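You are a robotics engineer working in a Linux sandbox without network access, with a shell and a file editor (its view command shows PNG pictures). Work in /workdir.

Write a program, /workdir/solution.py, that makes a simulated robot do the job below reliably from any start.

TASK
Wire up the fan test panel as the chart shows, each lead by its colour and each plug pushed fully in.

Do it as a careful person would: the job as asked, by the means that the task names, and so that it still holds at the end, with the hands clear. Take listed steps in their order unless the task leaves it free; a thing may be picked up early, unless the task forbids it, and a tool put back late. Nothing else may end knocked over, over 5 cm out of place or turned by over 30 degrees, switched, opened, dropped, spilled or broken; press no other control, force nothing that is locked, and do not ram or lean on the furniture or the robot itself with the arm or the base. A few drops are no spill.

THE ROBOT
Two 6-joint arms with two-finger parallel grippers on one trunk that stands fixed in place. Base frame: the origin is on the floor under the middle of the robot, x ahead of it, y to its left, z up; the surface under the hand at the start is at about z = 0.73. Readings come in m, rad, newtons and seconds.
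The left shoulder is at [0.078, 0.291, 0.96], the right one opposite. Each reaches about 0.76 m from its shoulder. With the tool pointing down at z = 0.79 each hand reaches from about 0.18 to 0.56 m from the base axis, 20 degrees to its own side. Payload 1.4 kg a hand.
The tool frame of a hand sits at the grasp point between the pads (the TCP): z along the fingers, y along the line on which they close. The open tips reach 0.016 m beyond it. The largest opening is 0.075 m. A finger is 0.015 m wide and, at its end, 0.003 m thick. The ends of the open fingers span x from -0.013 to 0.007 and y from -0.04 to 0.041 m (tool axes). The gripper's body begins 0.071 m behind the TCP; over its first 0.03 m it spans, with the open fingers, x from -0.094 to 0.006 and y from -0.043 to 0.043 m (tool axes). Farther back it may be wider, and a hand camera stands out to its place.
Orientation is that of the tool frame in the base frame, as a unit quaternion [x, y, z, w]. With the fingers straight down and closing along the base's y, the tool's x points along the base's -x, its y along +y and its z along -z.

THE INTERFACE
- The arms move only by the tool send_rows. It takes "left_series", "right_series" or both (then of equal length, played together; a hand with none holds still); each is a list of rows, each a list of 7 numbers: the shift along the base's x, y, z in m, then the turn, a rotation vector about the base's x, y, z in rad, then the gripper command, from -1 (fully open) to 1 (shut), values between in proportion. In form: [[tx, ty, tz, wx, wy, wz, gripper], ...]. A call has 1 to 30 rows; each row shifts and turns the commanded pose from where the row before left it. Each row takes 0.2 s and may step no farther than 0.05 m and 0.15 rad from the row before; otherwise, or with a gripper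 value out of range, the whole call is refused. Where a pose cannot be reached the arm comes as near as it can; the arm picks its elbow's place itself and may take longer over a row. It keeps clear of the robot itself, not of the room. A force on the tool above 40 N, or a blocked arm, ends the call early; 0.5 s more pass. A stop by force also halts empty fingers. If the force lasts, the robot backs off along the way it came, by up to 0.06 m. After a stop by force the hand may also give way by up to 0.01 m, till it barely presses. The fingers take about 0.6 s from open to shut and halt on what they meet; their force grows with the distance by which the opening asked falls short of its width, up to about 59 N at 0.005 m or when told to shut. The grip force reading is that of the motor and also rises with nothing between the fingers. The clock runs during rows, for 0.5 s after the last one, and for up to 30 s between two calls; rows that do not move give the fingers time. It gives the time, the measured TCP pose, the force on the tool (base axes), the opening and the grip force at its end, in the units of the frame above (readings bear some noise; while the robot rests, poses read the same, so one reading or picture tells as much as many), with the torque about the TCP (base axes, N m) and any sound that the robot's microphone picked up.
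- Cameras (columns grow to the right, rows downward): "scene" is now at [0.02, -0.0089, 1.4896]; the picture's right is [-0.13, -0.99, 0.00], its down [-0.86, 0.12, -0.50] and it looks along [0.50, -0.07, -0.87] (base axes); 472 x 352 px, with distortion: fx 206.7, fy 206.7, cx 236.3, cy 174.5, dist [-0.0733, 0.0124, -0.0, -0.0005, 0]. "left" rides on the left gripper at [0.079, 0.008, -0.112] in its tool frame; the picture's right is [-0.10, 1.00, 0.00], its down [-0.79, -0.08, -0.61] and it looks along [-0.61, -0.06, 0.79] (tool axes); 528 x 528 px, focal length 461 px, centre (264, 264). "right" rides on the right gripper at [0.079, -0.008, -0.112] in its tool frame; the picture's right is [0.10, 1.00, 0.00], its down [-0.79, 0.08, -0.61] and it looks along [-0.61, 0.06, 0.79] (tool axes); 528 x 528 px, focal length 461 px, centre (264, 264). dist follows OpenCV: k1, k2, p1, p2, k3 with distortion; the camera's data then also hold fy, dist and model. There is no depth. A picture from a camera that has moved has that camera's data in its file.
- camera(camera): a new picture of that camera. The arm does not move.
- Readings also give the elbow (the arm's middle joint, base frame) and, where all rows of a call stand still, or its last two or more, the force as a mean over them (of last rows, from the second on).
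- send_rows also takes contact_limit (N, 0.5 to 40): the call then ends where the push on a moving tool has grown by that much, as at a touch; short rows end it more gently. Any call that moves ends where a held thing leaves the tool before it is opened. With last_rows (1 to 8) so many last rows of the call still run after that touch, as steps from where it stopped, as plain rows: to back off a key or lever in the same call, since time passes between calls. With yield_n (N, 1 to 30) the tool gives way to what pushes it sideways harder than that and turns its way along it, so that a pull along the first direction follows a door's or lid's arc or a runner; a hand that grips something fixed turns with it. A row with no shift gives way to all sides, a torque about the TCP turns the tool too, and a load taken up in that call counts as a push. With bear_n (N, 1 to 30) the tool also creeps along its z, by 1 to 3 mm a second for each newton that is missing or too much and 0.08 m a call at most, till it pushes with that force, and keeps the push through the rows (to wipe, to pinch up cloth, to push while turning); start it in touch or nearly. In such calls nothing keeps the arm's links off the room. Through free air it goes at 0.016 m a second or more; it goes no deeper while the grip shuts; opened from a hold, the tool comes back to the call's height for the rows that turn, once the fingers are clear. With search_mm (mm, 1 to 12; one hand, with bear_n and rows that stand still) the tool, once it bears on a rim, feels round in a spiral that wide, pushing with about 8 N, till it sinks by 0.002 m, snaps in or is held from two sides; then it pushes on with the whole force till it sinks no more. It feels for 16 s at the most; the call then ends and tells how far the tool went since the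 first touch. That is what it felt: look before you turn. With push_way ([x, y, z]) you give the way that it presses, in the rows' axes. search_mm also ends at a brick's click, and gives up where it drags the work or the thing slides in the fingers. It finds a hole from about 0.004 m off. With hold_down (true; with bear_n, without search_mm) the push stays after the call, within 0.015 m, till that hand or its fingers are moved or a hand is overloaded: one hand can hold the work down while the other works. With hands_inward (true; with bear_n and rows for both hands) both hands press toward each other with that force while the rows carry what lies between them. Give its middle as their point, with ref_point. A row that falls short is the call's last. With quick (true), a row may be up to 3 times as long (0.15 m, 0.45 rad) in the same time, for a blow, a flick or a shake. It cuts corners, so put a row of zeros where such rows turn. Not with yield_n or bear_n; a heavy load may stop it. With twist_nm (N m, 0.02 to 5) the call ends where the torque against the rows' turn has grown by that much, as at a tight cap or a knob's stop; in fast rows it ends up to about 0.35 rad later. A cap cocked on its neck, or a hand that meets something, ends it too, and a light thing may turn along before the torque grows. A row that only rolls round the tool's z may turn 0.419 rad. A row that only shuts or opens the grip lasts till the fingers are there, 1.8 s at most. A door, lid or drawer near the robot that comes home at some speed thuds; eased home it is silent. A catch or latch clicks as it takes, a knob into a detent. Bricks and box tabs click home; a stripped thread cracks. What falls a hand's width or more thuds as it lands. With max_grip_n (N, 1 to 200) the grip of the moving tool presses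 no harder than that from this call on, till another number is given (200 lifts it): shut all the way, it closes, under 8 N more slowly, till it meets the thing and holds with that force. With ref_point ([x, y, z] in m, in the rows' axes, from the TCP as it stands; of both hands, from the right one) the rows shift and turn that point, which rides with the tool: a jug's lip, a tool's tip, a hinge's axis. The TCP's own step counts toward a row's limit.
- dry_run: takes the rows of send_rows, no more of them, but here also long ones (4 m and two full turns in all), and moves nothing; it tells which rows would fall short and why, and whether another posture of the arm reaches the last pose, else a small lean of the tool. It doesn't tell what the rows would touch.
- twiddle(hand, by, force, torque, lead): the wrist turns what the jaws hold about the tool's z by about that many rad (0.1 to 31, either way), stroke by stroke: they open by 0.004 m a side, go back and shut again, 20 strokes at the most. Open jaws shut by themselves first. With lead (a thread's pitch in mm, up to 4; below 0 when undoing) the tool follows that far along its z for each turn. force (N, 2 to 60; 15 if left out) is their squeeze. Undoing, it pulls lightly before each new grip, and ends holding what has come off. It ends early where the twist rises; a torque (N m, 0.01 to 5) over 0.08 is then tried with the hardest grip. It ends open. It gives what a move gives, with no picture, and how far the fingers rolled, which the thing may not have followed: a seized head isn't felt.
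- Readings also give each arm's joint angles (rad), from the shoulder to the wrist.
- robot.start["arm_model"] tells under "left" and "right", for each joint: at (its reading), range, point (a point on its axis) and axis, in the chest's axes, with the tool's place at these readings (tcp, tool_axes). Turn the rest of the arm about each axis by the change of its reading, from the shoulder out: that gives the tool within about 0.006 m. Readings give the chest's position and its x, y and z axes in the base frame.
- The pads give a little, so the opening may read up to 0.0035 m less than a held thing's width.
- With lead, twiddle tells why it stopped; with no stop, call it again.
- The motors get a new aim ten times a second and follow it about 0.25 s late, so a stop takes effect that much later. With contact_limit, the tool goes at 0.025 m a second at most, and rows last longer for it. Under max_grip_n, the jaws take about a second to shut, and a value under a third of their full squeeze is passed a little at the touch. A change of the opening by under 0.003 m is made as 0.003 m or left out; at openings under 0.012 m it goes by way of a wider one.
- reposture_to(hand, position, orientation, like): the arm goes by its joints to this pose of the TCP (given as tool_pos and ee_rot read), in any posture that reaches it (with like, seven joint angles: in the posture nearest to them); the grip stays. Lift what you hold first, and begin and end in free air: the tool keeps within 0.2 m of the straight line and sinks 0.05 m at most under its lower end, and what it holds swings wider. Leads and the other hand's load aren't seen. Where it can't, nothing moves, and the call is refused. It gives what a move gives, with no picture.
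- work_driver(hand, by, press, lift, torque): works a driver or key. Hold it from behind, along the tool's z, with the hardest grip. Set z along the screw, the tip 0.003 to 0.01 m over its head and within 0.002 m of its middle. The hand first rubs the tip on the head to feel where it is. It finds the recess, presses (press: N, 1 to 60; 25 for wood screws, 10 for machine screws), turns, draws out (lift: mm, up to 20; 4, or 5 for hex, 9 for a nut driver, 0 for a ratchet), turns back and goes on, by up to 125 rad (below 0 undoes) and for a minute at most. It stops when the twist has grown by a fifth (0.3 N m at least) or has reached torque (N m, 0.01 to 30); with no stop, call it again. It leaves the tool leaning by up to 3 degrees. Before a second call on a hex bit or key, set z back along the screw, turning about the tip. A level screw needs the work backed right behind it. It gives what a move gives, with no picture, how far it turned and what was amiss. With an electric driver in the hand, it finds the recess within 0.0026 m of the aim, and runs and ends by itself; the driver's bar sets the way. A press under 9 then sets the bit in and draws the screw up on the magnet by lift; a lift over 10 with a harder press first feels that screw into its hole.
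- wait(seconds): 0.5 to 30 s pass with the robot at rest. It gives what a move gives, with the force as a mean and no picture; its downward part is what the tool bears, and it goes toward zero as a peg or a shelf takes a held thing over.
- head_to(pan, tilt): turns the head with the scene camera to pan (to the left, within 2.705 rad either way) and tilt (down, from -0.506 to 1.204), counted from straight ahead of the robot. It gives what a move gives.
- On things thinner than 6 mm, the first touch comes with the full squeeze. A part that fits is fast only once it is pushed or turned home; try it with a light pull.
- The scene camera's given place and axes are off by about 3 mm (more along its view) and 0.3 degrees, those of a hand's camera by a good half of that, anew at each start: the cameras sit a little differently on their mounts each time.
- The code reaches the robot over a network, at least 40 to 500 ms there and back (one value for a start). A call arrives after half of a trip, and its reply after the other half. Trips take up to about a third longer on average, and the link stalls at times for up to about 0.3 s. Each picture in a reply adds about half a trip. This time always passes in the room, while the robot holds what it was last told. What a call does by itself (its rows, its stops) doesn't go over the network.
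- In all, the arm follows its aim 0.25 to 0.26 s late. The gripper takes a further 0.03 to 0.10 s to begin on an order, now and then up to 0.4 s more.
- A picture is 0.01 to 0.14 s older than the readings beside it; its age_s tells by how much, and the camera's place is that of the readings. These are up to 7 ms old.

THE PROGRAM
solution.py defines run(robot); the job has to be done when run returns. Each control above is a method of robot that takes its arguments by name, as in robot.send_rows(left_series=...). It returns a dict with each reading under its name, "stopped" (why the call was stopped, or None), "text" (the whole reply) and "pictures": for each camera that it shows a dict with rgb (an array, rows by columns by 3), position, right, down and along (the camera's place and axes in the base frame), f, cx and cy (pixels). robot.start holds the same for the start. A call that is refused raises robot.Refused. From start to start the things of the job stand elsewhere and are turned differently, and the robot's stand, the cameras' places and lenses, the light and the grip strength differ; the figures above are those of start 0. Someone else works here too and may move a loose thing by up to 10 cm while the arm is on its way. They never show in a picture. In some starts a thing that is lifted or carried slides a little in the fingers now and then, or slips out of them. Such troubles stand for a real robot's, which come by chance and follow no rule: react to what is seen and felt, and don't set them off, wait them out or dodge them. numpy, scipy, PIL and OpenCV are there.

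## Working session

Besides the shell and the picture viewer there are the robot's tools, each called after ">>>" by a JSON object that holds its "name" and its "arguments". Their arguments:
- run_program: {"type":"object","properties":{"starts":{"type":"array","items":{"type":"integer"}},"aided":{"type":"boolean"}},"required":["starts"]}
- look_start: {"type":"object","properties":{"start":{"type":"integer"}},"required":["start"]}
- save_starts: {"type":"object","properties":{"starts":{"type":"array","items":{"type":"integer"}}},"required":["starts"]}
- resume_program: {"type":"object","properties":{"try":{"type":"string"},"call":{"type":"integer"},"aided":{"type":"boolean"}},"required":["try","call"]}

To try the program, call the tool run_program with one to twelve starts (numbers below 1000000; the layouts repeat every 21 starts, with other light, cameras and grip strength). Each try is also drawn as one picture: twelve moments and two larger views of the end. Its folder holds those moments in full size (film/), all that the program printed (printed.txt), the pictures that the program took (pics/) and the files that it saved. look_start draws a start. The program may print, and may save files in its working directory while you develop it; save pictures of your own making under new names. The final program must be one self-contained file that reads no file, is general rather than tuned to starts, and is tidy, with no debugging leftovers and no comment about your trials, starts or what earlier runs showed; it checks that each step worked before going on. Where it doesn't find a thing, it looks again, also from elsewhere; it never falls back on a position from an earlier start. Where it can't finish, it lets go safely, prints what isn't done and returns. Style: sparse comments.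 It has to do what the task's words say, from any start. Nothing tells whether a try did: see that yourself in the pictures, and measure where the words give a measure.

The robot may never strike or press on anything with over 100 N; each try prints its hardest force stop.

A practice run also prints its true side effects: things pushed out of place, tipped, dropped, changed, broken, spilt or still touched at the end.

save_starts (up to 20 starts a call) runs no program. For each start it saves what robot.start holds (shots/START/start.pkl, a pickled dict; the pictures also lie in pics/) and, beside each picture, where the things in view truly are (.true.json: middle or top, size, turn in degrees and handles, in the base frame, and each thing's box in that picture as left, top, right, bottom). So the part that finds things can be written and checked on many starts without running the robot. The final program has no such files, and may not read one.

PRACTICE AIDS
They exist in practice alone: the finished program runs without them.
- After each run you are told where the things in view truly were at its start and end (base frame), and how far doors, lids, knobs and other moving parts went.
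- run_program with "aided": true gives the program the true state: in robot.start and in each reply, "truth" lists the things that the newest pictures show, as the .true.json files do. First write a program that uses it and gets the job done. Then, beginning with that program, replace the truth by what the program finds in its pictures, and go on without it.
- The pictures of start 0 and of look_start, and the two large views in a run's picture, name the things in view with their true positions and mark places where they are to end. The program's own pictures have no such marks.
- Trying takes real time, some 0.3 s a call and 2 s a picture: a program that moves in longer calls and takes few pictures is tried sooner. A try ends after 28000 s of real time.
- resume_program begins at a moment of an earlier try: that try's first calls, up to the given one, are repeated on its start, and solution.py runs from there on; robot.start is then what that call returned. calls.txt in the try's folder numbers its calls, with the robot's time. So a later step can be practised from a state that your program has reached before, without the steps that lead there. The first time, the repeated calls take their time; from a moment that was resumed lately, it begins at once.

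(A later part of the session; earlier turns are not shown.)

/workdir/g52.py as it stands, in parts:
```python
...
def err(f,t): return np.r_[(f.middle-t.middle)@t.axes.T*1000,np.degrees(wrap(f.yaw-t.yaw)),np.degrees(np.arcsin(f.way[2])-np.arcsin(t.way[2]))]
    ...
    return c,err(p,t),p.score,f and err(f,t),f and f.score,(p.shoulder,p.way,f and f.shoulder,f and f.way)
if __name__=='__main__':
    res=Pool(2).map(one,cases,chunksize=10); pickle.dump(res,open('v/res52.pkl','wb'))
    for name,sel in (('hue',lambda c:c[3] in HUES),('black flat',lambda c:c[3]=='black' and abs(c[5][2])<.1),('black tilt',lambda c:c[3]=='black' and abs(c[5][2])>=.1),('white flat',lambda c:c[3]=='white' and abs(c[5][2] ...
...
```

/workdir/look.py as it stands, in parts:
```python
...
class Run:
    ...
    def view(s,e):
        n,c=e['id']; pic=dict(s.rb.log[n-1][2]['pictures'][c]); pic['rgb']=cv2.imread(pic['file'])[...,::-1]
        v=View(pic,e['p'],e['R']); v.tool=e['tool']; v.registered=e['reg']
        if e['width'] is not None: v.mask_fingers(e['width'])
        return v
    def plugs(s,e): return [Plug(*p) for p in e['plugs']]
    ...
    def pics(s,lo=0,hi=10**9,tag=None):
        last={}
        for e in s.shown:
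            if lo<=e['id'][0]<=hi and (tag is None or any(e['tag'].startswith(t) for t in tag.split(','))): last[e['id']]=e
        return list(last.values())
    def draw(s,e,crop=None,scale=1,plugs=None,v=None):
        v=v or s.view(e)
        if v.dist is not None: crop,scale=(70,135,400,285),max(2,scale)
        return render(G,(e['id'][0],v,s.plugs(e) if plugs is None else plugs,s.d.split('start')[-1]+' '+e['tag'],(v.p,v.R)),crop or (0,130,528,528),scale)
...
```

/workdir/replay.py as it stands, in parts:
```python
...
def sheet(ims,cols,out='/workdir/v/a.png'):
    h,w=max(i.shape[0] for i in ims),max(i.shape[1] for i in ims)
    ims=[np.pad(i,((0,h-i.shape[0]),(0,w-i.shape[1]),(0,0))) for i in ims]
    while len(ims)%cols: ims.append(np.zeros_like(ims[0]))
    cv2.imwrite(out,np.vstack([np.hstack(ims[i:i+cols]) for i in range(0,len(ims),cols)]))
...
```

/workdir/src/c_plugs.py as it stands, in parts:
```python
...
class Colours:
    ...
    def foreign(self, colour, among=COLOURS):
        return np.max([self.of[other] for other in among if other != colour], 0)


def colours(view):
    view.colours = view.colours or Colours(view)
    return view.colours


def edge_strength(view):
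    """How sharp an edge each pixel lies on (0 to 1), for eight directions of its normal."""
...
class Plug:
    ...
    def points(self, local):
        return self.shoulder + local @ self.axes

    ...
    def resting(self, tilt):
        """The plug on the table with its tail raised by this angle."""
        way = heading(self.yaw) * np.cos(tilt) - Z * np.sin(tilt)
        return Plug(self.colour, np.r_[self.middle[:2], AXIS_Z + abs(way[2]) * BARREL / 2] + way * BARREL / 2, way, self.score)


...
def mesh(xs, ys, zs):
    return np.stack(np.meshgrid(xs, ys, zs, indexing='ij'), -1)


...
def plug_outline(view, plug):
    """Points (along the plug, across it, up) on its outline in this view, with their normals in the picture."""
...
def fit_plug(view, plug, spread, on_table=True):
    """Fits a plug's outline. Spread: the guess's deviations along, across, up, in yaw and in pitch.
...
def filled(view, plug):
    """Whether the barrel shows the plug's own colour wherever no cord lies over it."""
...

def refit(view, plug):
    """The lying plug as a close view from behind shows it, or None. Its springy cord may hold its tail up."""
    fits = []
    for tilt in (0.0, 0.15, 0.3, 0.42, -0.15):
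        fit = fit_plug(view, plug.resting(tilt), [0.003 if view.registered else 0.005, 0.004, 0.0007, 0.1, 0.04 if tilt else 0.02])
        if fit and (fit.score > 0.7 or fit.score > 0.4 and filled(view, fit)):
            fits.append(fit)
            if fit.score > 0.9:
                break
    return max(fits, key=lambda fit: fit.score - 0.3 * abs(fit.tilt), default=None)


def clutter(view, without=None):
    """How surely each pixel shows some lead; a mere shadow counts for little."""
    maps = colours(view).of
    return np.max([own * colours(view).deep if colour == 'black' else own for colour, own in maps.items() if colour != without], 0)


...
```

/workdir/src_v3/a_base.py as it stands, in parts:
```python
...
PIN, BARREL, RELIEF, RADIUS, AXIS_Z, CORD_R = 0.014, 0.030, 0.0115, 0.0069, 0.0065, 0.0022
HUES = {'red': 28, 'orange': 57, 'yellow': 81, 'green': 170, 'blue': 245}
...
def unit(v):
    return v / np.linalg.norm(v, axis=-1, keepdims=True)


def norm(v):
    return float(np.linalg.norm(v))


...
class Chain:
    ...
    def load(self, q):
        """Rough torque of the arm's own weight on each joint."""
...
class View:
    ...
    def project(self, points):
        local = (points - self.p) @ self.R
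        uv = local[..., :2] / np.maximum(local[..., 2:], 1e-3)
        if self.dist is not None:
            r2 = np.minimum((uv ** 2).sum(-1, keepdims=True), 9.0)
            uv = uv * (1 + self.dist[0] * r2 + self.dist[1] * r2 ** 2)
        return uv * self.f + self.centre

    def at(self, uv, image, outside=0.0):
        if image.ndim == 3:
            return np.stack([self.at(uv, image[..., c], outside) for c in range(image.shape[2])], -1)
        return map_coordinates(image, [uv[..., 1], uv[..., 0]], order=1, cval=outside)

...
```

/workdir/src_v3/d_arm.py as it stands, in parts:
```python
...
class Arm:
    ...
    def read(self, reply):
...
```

View /workdir/v/a.png

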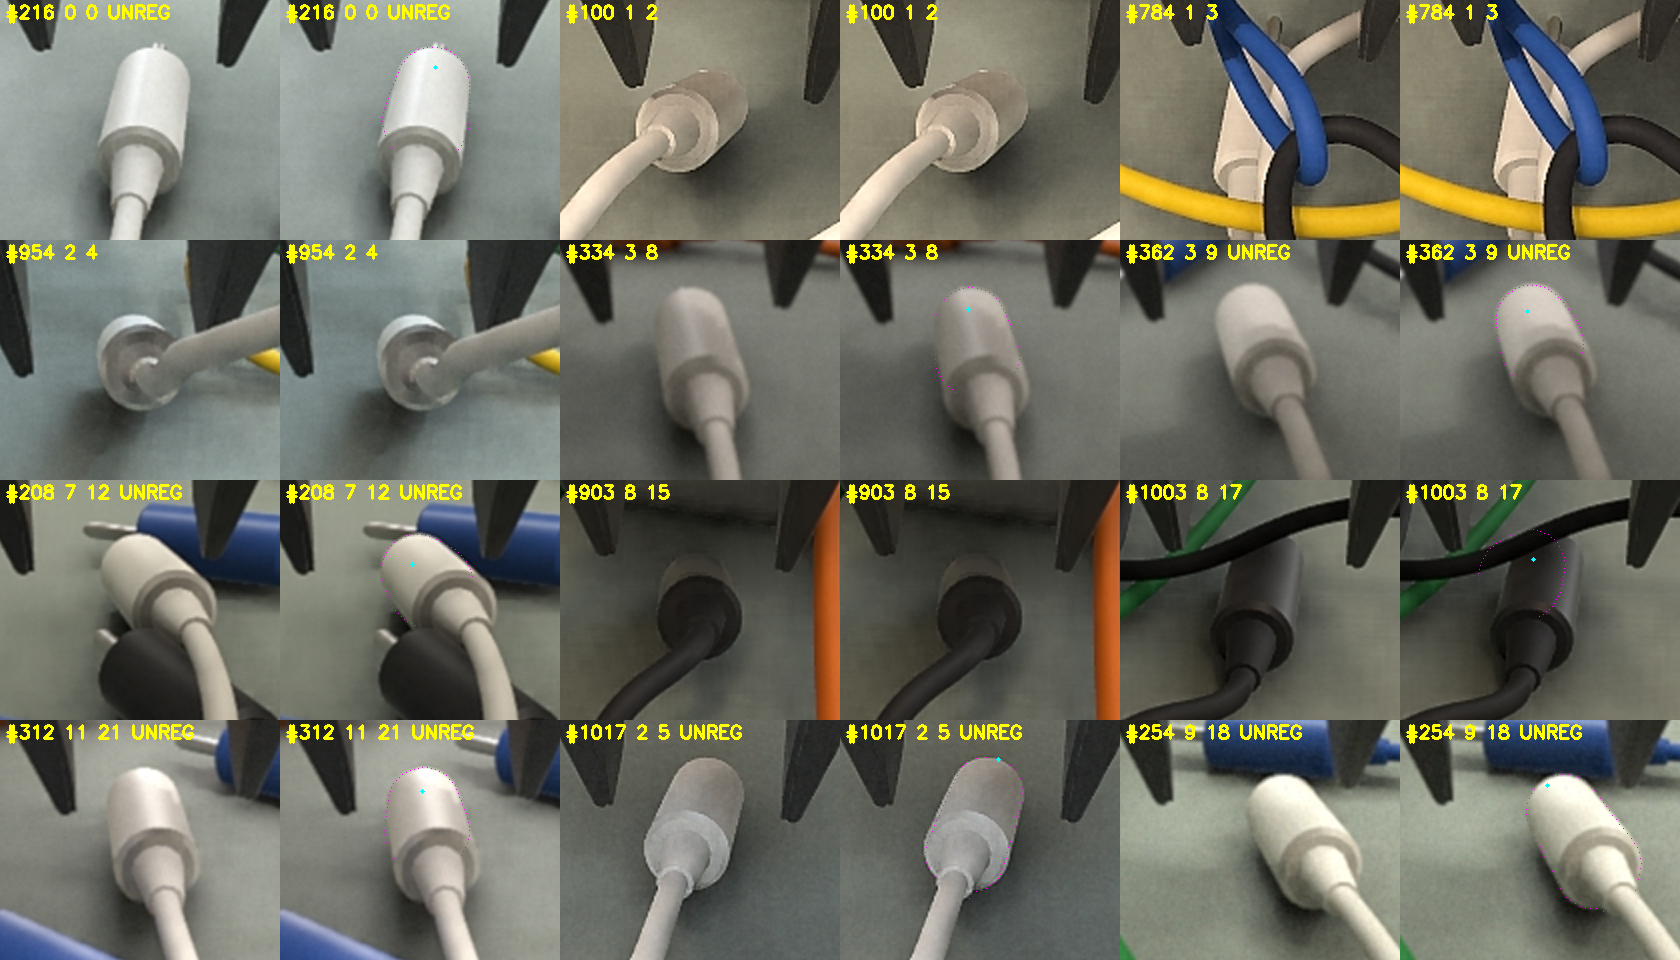

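```bash
cd /workdir && cat > g55.py <<'E'
from truthlib import *
from multiprocessing import Pool
res=pickle.load(open('v/res52.pkl','rb'))
from g52 import err
runs={}
def rear(view,plug):
    a=np.linspace(0,2*np.pi,40,endpoint=False); ring=np.c_[0*a,np.cos(a),np.sin(a)]
    uv=view.project(plug.points(ring*(RADIUS-.0003)-X*(BARREL-.0007))); n=unit(np.roll(uv,1,0)-np.roll(uv,-1,0))[:,::-1]*[1,-1]
    line=np.clip(np.round(uv[:,None]+n[:,None]*np.arange(-2,3)[:,None]),0,527).astype(int)
    k=np.round(np.arctan2(n[:,1],n[:,0])*8/np.pi).astype(int)%8
    return edge_strength(view)[k[:,None],line[...,1],line[...,0]].max(1).mean()
def one(x):
    c,a,sa,b,sb,fits=x
    if a is None or abs(a[3])>90 or (c[3] in HUES and abs(c[5][2])<.03 and c[2]%3): return None
    n=c[0]
    if n not in runs: runs.clear(); runs[n]=Run(n)
    r=runs[n]; v=r.view(r.at(c[2])); t=Plug(c[3],c[4],c[5]); p=Plug(c[3],fits[0],fits[1]); out=[]
    for table in (True,False):
      for tilt in (0.0,0.15,0.3,0.42,-.15):
        f=fit_plug(v,p.resting(tilt),[0.003 if v.registered else 0.005,0.004,0.0007,0.1,0.04 if tilt else 0.02],table)
        if f:
            uv=v.project(f.points(plug_outline(v,f)[0])).astype(np.float32)
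            out.append((table,tilt,f.score,cv2.arcLength(cv2.convexHull(uv),True)*norm(f.middle-v.p)/461*1000,rear(v,f),filled(v,f),f.tilt,err(f,t)))
    return c,out
if __name__=='__main__':
    R=[x for x in Pool(2).map(one,res,chunksize=10) if x]; pickle.dump(R,open('v/res55.pkl','wb'))
E
python3 g55.py; cat > g56.py <<'E'
import pickle,numpy as np
R=pickle.load(open('v/res55.pkl','rb'))
def ev(name,key,table=True,ok=lambda f:True,show=False):
    none=bad=0; E=[]
    for c,out in R:
        fs=[f for f in out if (table is None or f[0]==table) and ok(f)]
        if not fs: none+=1; show and print(' none',c[:4]); continue
        f=max(fs,key=key); E.append(f[7]); b=(abs(f[7])>[7,9,4,12,8]).any(); bad+=b
        if b and show: print(' bad',c[:4],f[:2],np.round(f[2:7],2),f[7].round())
    print(name,table,len(R),'none',none,'bad',bad,np.sqrt((np.array(E)**2).mean(0)).round(1))
for table in (True,False,None):
    ev('score',lambda f:f[2]-.3*abs(f[6]),table)
    ev('len',lambda f:(f[2]-.3)*f[3],table)
    ev('rear',lambda f:f[2]+f[4],table)
    ev('rear2',lambda f:f[2]+2*f[4]-.3*abs(f[6]),table)
    ev('both',lambda f:(f[2]+f[4]-.6)*f[3],table)
ev('rear2',lambda f:f[2]+2*f[4]-.3*abs(f[6]),None,show=True)
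E
python3 g56.py
```

```text
score True 185 none 0 bad 7 [2.1 1.4 1.4 2.4 4.3]
len True 185 none 0 bad 9 [2.5 1.4 1.5 2.5 4.6]
rear True 185 none 0 bad 9 [2.3 1.3 1.4 2.4 4.1]
rear2 True 185 none 0 bad 7 [2.2 1.3 1.3 2.4 3.4]
both True 185 none 0 bad 6 [2.3 1.3 1.3 2.5 3.1]
score False 185 none 0 bad 6 [2.3 1.3 1.4 2.5 3.1]
len False 185 none 0 bad 10 [2.5 1.3 1.3 2.6 3.2]
rear False 185 none 0 bad 7 [2.3 1.3 1.4 2.5 3. ]
rear2 False 185 none 0 bad 6 [2.6 1.3 1.5 2.5 2.9]
both False 185 none 0 bad 8 [2.5 1.3 1.4 2.5 3.1]
score None 185 none 0 bad 6 [2.3 1.3 1.4 2.5 3.1]
len None 185 none 0 bad 10 [2.5 1.3 1.3 2.6 3.2]
rear None 185 none 0 bad 7 [2.3 1.3 1.5 2.5 3. ]
rear2 None 185 none 0 bad 7 [2.6 1.3 1.5 2.5 3. ]
both None 185 none 0 bad 7 [2.6 1.3 1.4 2.5 3. ]
 bad ('014_start1', 780, 784, 'white') (False, 0.42) [ 0.92 70.97  0.57  1.    0.4 ] [ -8.  -1.   7.   3. -21.]
 bad ('014_start1', 852, 858, 'white') (False, 0.0) [ 0.47 94.29  0.65  0.    0.  ] [-16.  -1.  -6.   0.  11.]
 bad ('014_start1', 862, 868, 'white') (True, 0.42) [ 0.71 64.7   0.51  1.    0.41] [  3.   1.   1.  -4. -10.]
 bad ('014_start6', 103, 108, 'white') (True, 0.42) [ 0.82 45.85  0.78  1.    0.43] [  0.  -0.   6.   2. -25.]
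 bad ('014_start6', 133, 135, 'white') (False, -0.15) [ 0.58 78.62  0.57  1.   -0.14] [  6.  -1.  -9.   4. -10.]
 bad ('014_start8', 967, 969, 'black') (False, -0.15) [ 0.78 83.08  0.72  0.   -0.15] [ 5.  1. -6. -9. -6.]
 bad ('014_start11', 15, 19, 'black') (True, -0.15) [ 1.   79.03  0.85  1.   -0.12] [11. -6.  3.  1.  7.]
rear2 None 185 none 0 bad 7 [2.6 1.3 1.5 2.5 3. ]
```

```bash
cd /workdir && python3 - <<'E'
s=open('src/c_plugs.py').read()
a=s.index('def refit'); b=s.index('def clutter')
s=s[:a]+'''def refit(view, plug):
    """The lying plug as a close view from behind shows it, or None. Its springy cord may hold its tail up."""
    fits = []
    for tilt in (0.0, 0.15, 0.3, 0.42):
        spread = [0.003 if view.registered else 0.005, 0.004, 0.0007, 0.1, 0.04 if tilt else 0.02]
        fit = fit_plug(view, plug.resting(tilt), spread, False)
        if fit and (fit.score > 0.7 or fit.score > 0.45 and filled(view, fit)):
            fits.append(fit)
            if fit.score > 0.93:
                break
    best = max(fits, key=lambda fit: fit.score - 0.3 * fit.tilt, default=None)
    return best and best.resting(best.tilt * (best.tilt > 0.06))


'''+s[b:]
open('src/c_plugs.py','w').write(s)
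E
grep -n "PLAN\|SETBACK\|cord \|pinched\|reached" runs/014_start2/notes.txt | sed -n '/white \[-11/,+22p' | head -24 | cut -c1-150; grep -n "PLAN white \[-11\|PLAN white \[-10" -B3 runs/014_start2/notes.txt | grep '#' | head -3; grep -n "PLAN yellow" -B4 runs/014_start3/notes.txt | grep '#\|PLAN' | head -8;  grep -n "PLAN black \[ *-[56]\." -B4 runs/014_start10/notes.txt | grep '#\|PLAN' | head -8
```

```text
3019:PLAN white [-111.89  111.03    6.43] 38.361  try 0
3024:SETBACK the plug is not where it was seen
3035:PLAN white [-113.38  111.71    6.45] 39.164  try 1
3040:SETBACK the plug is not where it was seen
3051:PLAN white [-114.97  113.67    6.42] 38.587 by cord try 2
3060:cord 0.86088663 2.500
3063:reached [-3.49  3.94  3.51]
3066:reached [-3.38  3.74  3.61]
3071:pinched 2.200
3076:MOVE white 1 by cord [-170.   140.     6.5]
3093:PLAN white [-194.73  134.73    6.39] 80.467  try 0
3105:reached [-3.31  4.47 -0.41]
3108:reached [-3.58  4.59 -1.01]
3134:PLAN white [-167.46  125.7     6.42] 61.932 by cord try 3
3143:cord 0.81425923 3.500
3146:reached [-2.09  4.02  2.32]
3149:reached [-1.65  3.77  2.61]
3154:pinched 4.700
3159:MOVE white 1 by cord [-110.   120.     6.5]
510-   #184 camera t=None 
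514:PLAN yellow [-14.94 353.03   6.74] 38.323  try 0
522-   #188 camera t=None 
526:PLAN yellow [-15.21 353.12   6.88] 38.566  try 1
560-   #203 camera t=None 
564:PLAN yellow [-15.54 334.99   6.98] 39.249  try 0
572-   #207 camera t=None 
576:PLAN yellow [-15.65 334.95   7.02] 39.200  try 1
1285-   #459 camera t=None 
1289:PLAN black [  -6.14 -241.07    6.53] -87.903  try 0
1297-   #463 camera t=None 
1301:PLAN black [  -5.76 -241.64    6.44] -86.577  try 1
1305-   #465 camera t=None 
1309:PLAN black [  -5.78 -242.52    6.7 ] -86.332 by cord try 2
1317-   #469 camera t=None 
1321:PLAN black [  -6.47 -241.78    6.71] -88.098 by cord try 3
```

```bash
cd /workdir && cat > g57.py <<'E'
from look import *
ims=[]
for n,lo,hi,tag,m in (('014_start2',140,215,'lying,cord,hover',6),('014_start3',180,232,'lying,cord,hover',3),('014_start10',455,472,'lying,cord,hover',3)):
    r=Run(n)
    ims+=[r.draw(e,(0,130,528,528)) for e in r.pics(lo,hi,tag)[:m]]
sheet([cv2.resize(i,None,fx=.85,fy=.85) for i in ims],3)
E
python3 g57.py; grep -n "PLAN white" -A22 runs/014_start2/notes.txt | sed -n 26,75p | cut -c1-170
```

```text
415-   #152 send_rows t=284.3 
416-      right at [-192.86  -19.86  164.51] lag [ -3.72 -12.2   -0.2    3.73   2.78   3.53] F [ 1.2  0.5 -1. ] w 74.500 
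417-   #153 camera t=None 
418-right look [-0.08  0.77  0.36 -0.14 -0.14  0.12] at [-192.12  -19.86  164.61]
419-   #154 send_rows t=287.8 
420-      right at [ -78.2  -198.42   44.41] lag [ 1.46 12.84  5.73 -4.42 -3.56 -3.56] F [2.5 0.7 2.2] w 16.200 
421-   #155 camera t=None 
422-right look [-0.3  -0.16  1.33  0.04 -0.07 -0.03] at [ -77.93 -198.65   45.75]
423-cord 0.79486865 0.000
424-   #156 send_rows t=290.1 
425-      right at [ -78.14 -198.49   22.27] lag [ -0.28  30.39   8.41 -23.6   -2.71  -1.81] F [-0.6  0.2  7.1] w 16.200 
426-reached [-0.65 -0.61  5.77]
427-   #157 send_rows t=291.2 
428-      right at [ -78.17 -198.54   22.44] lag [ -0.01  27.89   5.32 -30.65  -5.81  -4.4 ] F [-8.9 -2.   5.3] w 15.800 
429-reached [-0.68 -0.65  5.94]
430-   #158 send_rows t=292.3 
431-      right at [ -78.36 -198.58   22.68] lag [  0.34  29.39  11.48 -29.58  -5.89  -4.37] F [-3.1  0.   6.6] w 15.800 
432-   #159 send_rows t=294.0 
433-      right at [ -77.15 -198.59   21.9 ] lag [ -0.55  28.78   8.75 -20.06  -7.32  -2.22] F [-2.6 -1.2  5. ] w 0.000 
434-pinched 0.000
435-SETBACK the grip on the cord reads 0.0 mm
436-   #160 send_rows t=295.4 
--
446:PLAN white [ -11.21 -149.71    6.58] 31.523  try 1
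447-   #164 send_rows t=308.2 
448-      right at [-205.03  -15.98  168.47] lag [ -1.91   5.45 -15.23  10.67   6.44   4.35] F [-7.4 -6.8 -2.3] w 74.900 
449-   #165 camera t=None 
450-right look [ 0.05 -0.17 -0.38 -0.2  -0.07  0.02] at [-204.21  -16.1   168.4 ]
451-   #166 send_rows t=311.5 
452-      right at [ -76.49 -192.9    42.56] lag [ 2.16  8.69  6.12 -4.38 -8.54 -8.87] F [3.7 0.7 0. ] w 15.800 
453-   #167 camera t=None 
454-right look [ 0.07 -0.5   1.34  0.   -0.06 -0.03] at [ -76.54 -193.24   43.37]
455-cord 0.7940417 0.000
456-   #168 send_rows t=314.0 stopped in row 3 (right hand): the force on the tool passed its limit at 40 N (the readings are from after the stop); the commanded pose is 
457-TROUBLE stopped in row 3 (right hand): the force on the tool passed its limit at 40 N (the readings are from after the stop); the commanded pose is now the measured o
458-   #169 reposture_to t=315.1 
459-      right at [ -75.97 -192.72   23.52] lag [-0.36 -0.03  0.08  0.08  0.14 -0.03] F [-1.1  0.8  0.1] w 15.800 
460-SETBACK stopped in row 3 (right hand): the force on the tool passed its limit at 40 N (the readings are from after the stop); the commanded pose is now the measured o
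461-   #170 send_rows t=316.7 
462-      right at [ -78.18 -189.94   24.43] lag [-6.7   2.14 -0.02 -8.09  6.88  3.02] F [-0.3  0.6 -0.4] w 24.100 
463-   #171 send_rows t=318.6 
464-      right at [ -96.37 -192.83   95.55] lag [  4.97 -16.19  -5.18   0.52   4.37   7.52] F [ 0.2 -0.2 -2.8] w 24.100 
465-   #172 send_rows t=320.7 
466-      right at [-102.14 -157.87  163.74] lag [  3.94  17.05 -15.46   4.95   5.37   9.84] F [-7.9 -4.4 -2. ] w 74.900 
467-   #173 camera t=None 
468-right look [-1.18  0.23  0.37  0.14 -0.24 -0.1 ] at [-102.75 -158.08  164.2 ]
--
471:PLAN white [ -11.38 -150.12    6.62] 30.961 by cord try 2
472-   #174 send_rows t=327.8 
473-      right at [-202.82  -19.05  165.29] lag [  5.49 -11.28   1.21  -3.47   4.9   13.14] F [ 4.7  3.4 -0.7] w 74.900 
```

View /workdir/v/a.png

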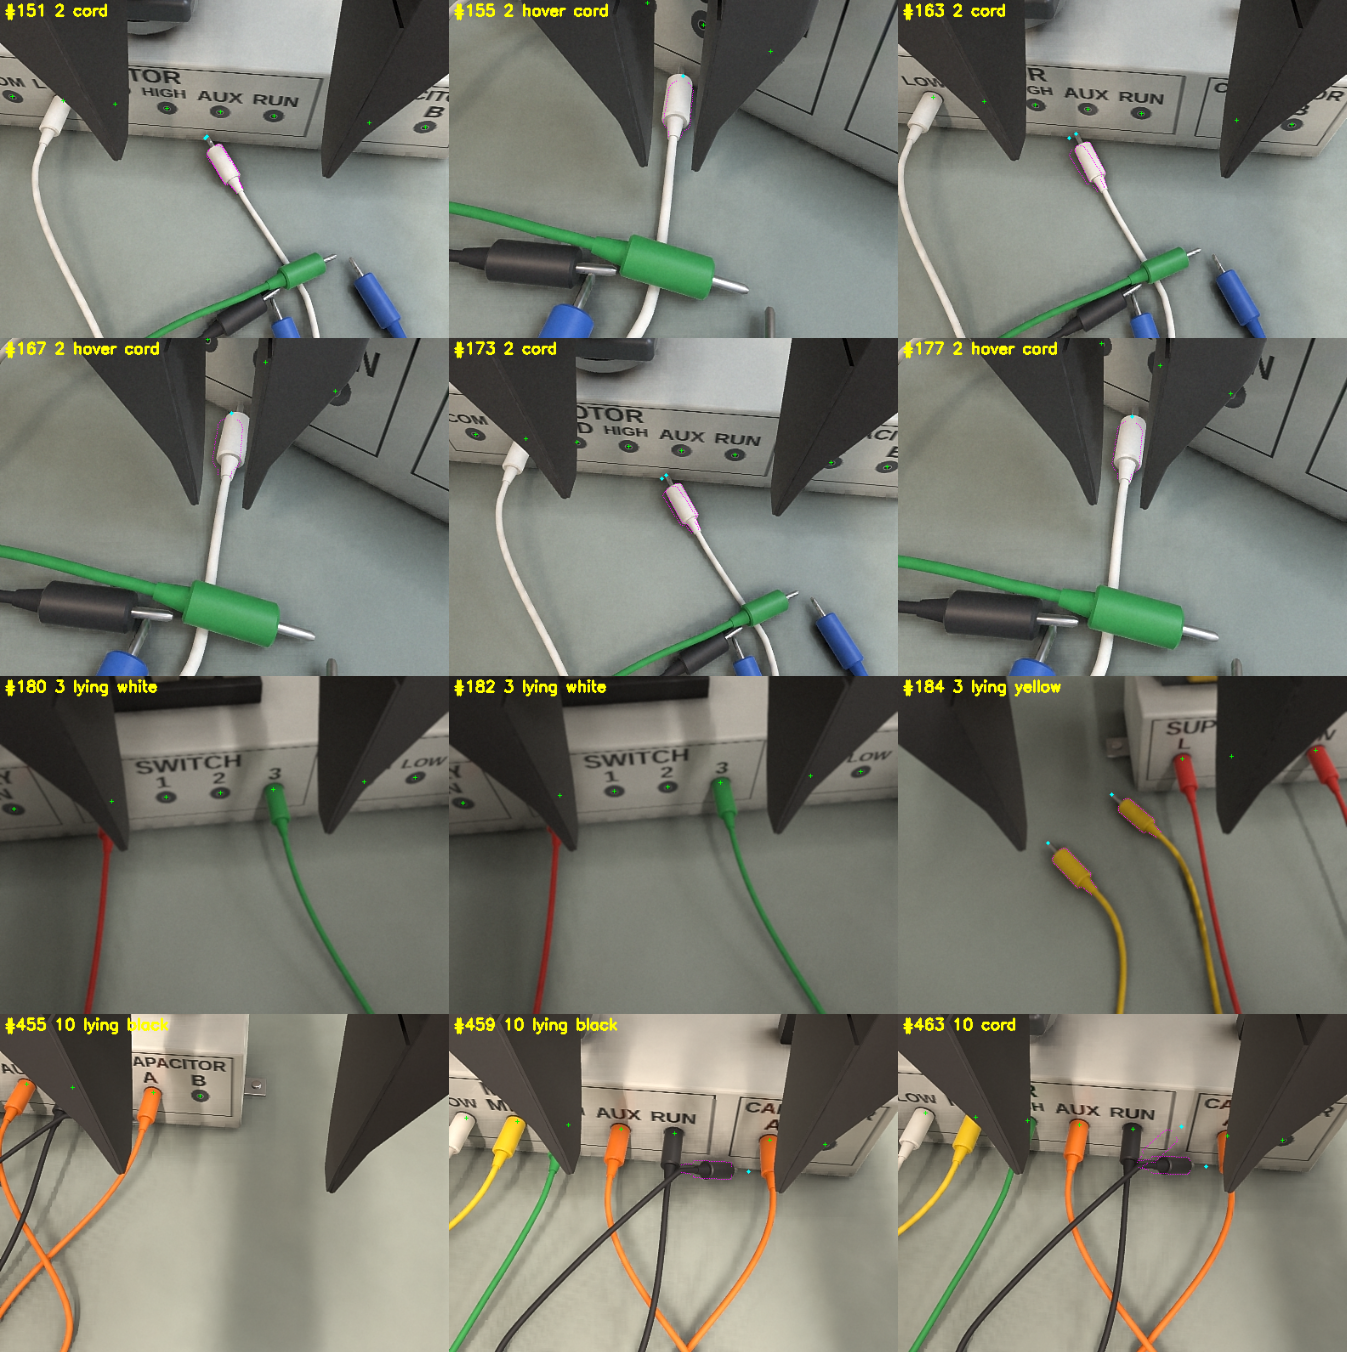

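```bash
cd /workdir && cat g40.py | head -40; python3 - <<'E'
import re
for s in range(12):
    L=open(f'runs/014_start{s}/notes.txt').read().split('\n')
    for i,l in enumerate(L):
        if 'cannot be aimed' in l:
            print('---',s)
            j=i
            while not L[j].startswith('PLAN'): j-=1
            for m in L[j:i]:
                if m.split() and m.split()[0] in('PLAN','touch','steer','SLID'): print(m[:100])
E
```

```text
from truthlib import *
import re
for n in sys.argv[1:]:
    r=Run(n); L=open(r.d+'/notes.txt').read().split('\n'); o=origin(r)
    call=None
    for i,l in enumerate(L):
        m=re.match(r'\s+#(\d+) send_rows',l)
        if m: prev,call=call,int(m[1])
        if l.startswith('PLAN'): name=l.split()[2]; k_=NAMES.index(name)
        if l.startswith('test'):
            n_,k,rep=r.rb.log[call-1]; side=list(k)[0][:-7]; tp=np.array(rep[side+'_tool_pos'])
            def tr(rep):
                pl=[t for t in rep.get('truth',[]) if 'plug' in t['name']]; t=min(pl,key=lambda t:norm(t['centre']-tp-[.02,0,-.01]))
                if norm(t['centre']-tp-[.02,0,-.01])>.025: return None
                c=(np.array(t['centre'])-o-socket(k_))*1000; tilt=t['tilt']-90; yaw=(t['yaw']+180)%180-90
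                return 'tip(%3.0f %4.1f %4.1f) t%+d y%+d'%(c[0]+28,c[1]+28*np.radians(yaw),c[2]+28*np.radians(tilt),tilt,yaw)
            if tr(rep): print(n[-7:],call,side[0],'%4s'%name,tr(r.rb.log[prev-1][2]),'->',tr(rep),'|',l[5:])
--- 1
PLAN orange [ -27.43 -426.75    6.08] -40.196  try 0
steer [-20.44  -1.37 -14.01] error [2.05 0.09]
steer [-19.4    0.65 -15.53] error [0.02 2.5 ]
steer [-20.06   1.67 -16.25] error [-0.92  2.8 ]
steer [-17.76   1.98 -12.57] error [-1.3   0.44]
touch [-5.4   3.5  -0.95]
steer [-14.01   6.02  -6.27] error [-5.5  -3.55]
steer [-13.58   4.18  -7.5 ] error [-3.73 -1.89]
steer [-15.2   -0.65 -10.45] error [0.99 0.09]
steer [-15.59   3.21 -11.39] error [-2.77  0.8 ]
touch [-4.53  3.18 -4.24]
steer [-13.72   3.58  -9.82] error [-3.23  0.22]
steer [-12.97   1.58 -10.19] error [-1.29  1.1 ]
steer [-12.96   0.58 -10.57] error [-0.32  1.49]
touch [-4.54  3.21 -3.97]
--- 6
PLAN white [-105.2    -2.83    6.77] 25.570  try 0
steer [-10.48  -0.98  -7.66] error [2.33 0.3 ]
steer [-9.09  3.7  -7.89] error [-2.48  1.57]
steer [-8.73  2.53 -8.18] error [-1.37  2.12]
steer [-8.79  1.8  -8.69] error [-0.65  2.62]
SLID [-2.01 -0.13  7.19]
touch [ 8.09 -2.82 19.01]
steer [-3.55 -0.27 10.64] error [  0.72 -13.3 ]
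steer [-8.77  1.55 -3.72] error [-0.43 -2.42]
steer [-11.53   2.27  -9.97] error [-0.78  2.12]
steer [-11.93   2.38 -10.25] error [-0.83  2.12]
touch [ 7.83 -3.82 10.29]
steer [-6.37 -1.65  0.12] error [ 2.44 -4.72]
steer [-9.86  2.82 -6.17] error [-1.54 -0.61]
steer [-9.81  2.07 -6.58] error [-0.8  -0.17]
steer [-9.93  1.52 -6.7 ] error [-0.25 -0.13]
touch [ 7.77 -3.4   6.14]
--- 6
PLAN green [-150.7   250.52    6.5 ] 74.797  try 0
steer [-10.54   2.83  -9.95] error [0.04 1.79]
touch [ 4.04  5.65 -3.81]
steer [-4.68  6.81 -9.34] error [-5.55  5.69]
steer [-8.34  4.5  -9.78] error [-2.32  3.44]
steer [-6.38  1.27  0.78] error [ 0.33 -5.76]
steer [-6.57 -0.77  0.77] error [ 2.4 -5.9]
touch [4.17 2.38 2.59]
steer [-2.82  3.81 -3.06] error [-3.08  0.82]
steer [-5.39  2.68 -5.14] error [-1.29  0.96]
steer [-7.15  2.23 -7.52] error [-0.39  2.06]
steer [-8.37  3.17 -8.69] error [-1.01  2.34]
touch [ 4.05 -2.24  8.36]
```

```bash
cd /workdir && ls -d src* && grep -n "def refit" -A14 src/c_plugs.py && diff -q src src_v3
```

```text
src
src_v1
src_v2
src_v3
259:def refit(view, plug):
260-    """The lying plug as a close view from behind shows it, or None. Its springy cord may hold its tail up."""
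261-    fits = []
262-    for tilt in (0.0, 0.15, 0.3, 0.42):
263-        spread = [0.003 if view.registered else 0.005, 0.004, 0.0007, 0.1, 0.04 if tilt else 0.02]
264-        fit = fit_plug(view, plug.resting(tilt), spread, False)
265-        if fit and (fit.score > 0.7 or fit.score > 0.45 and filled(view, fit)):
266-            fits.append(fit)
267-            if fit.score > 0.93:
268-                break
269-    best = max(fits, key=lambda fit: fit.score - 0.3 * fit.tilt, default=None)
270-    return best and best.resting(best.tilt * (best.tilt > 0.06))
271-
272-
273-def clutter(view, without=None):
Files src/c_plugs.py and src_v3/c_plugs.py differ
```

```bash
cd /workdir && cat > g58.py <<'E'
from truthlib import *
from multiprocessing import Pool
def areas(view,plug):
    body = np.zeros(view.grey.shape, np.uint8)
    outline = view.project(plug.points(plug_outline(view, plug)[0])).astype(np.int32)
    cv2.fillConvexPoly(body, cv2.convexHull(outline), 1)
    margin = np.ones((2 * round(0.003 * view.f[0] / norm(plug.middle - view.p)) + 1,) * 2, np.uint8)
    core=cv2.erode(body, margin)
    rim = cv2.dilate(body, margin) > core
    lead = np.where(rim, colours(view).foreign(plug.colour, [*HUES, 'white']), np.where(body, clutter(view, plug.colour), clutter(view)))
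    uv = view.project(plug.points(mesh(np.arange(-0.036, -0.003, 0.001), np.arange(-0.015, 0.0151, 0.001), 0)))
    hit=view.at(uv, lead * view.free) > 0.5
    return int((view.at(uv,lead*view.free*core)>.5).sum()),int(hit.sum())
def one(s):
    r=Run(f'014_start{s}'); out=[]; seen=set()
    for e in r.pics(tag='lying'):
        ps=[p for p in r.plugs(e) if p.score>.6 and (p.colour,*np.round(p.middle*200)) not in seen]
        if not ps: continue
        v=r.view(e)
        for p in ps:
            seen.add((p.colour,*np.round(p.middle*200))); a=areas(v,p)
            u=528-v.project(p.middle); x,y=np.clip(u.astype(int),50,478)
            im=v.rgb[::-1,::-1,::-1][y-50:y+50,x-50:x+50].astype(np.uint8); im=cv2.resize(im,(150,150)); cv2.putText(im,f'{p.colour[:3]} {a[0]} {a[1]}',(2,14),0,.5,(0,255,255),1)
            out.append((a,im))
    return out
if __name__=='__main__':
    R=sum(Pool(2).map(one,range(12)),[]); pickle.dump(R,open('v/res58.pkl','wb'))
    S=sorted([x for x in R if x[0][1]>25 or x[0][0]>0],key=lambda x:(x[0][0]>2,x[0][1])); print(len(R),len(S))
    sheet([x[1] for x in S[::max(1,len(S)//70+1)]],10)
E
python3 g58.py
```

```text
504 94
```

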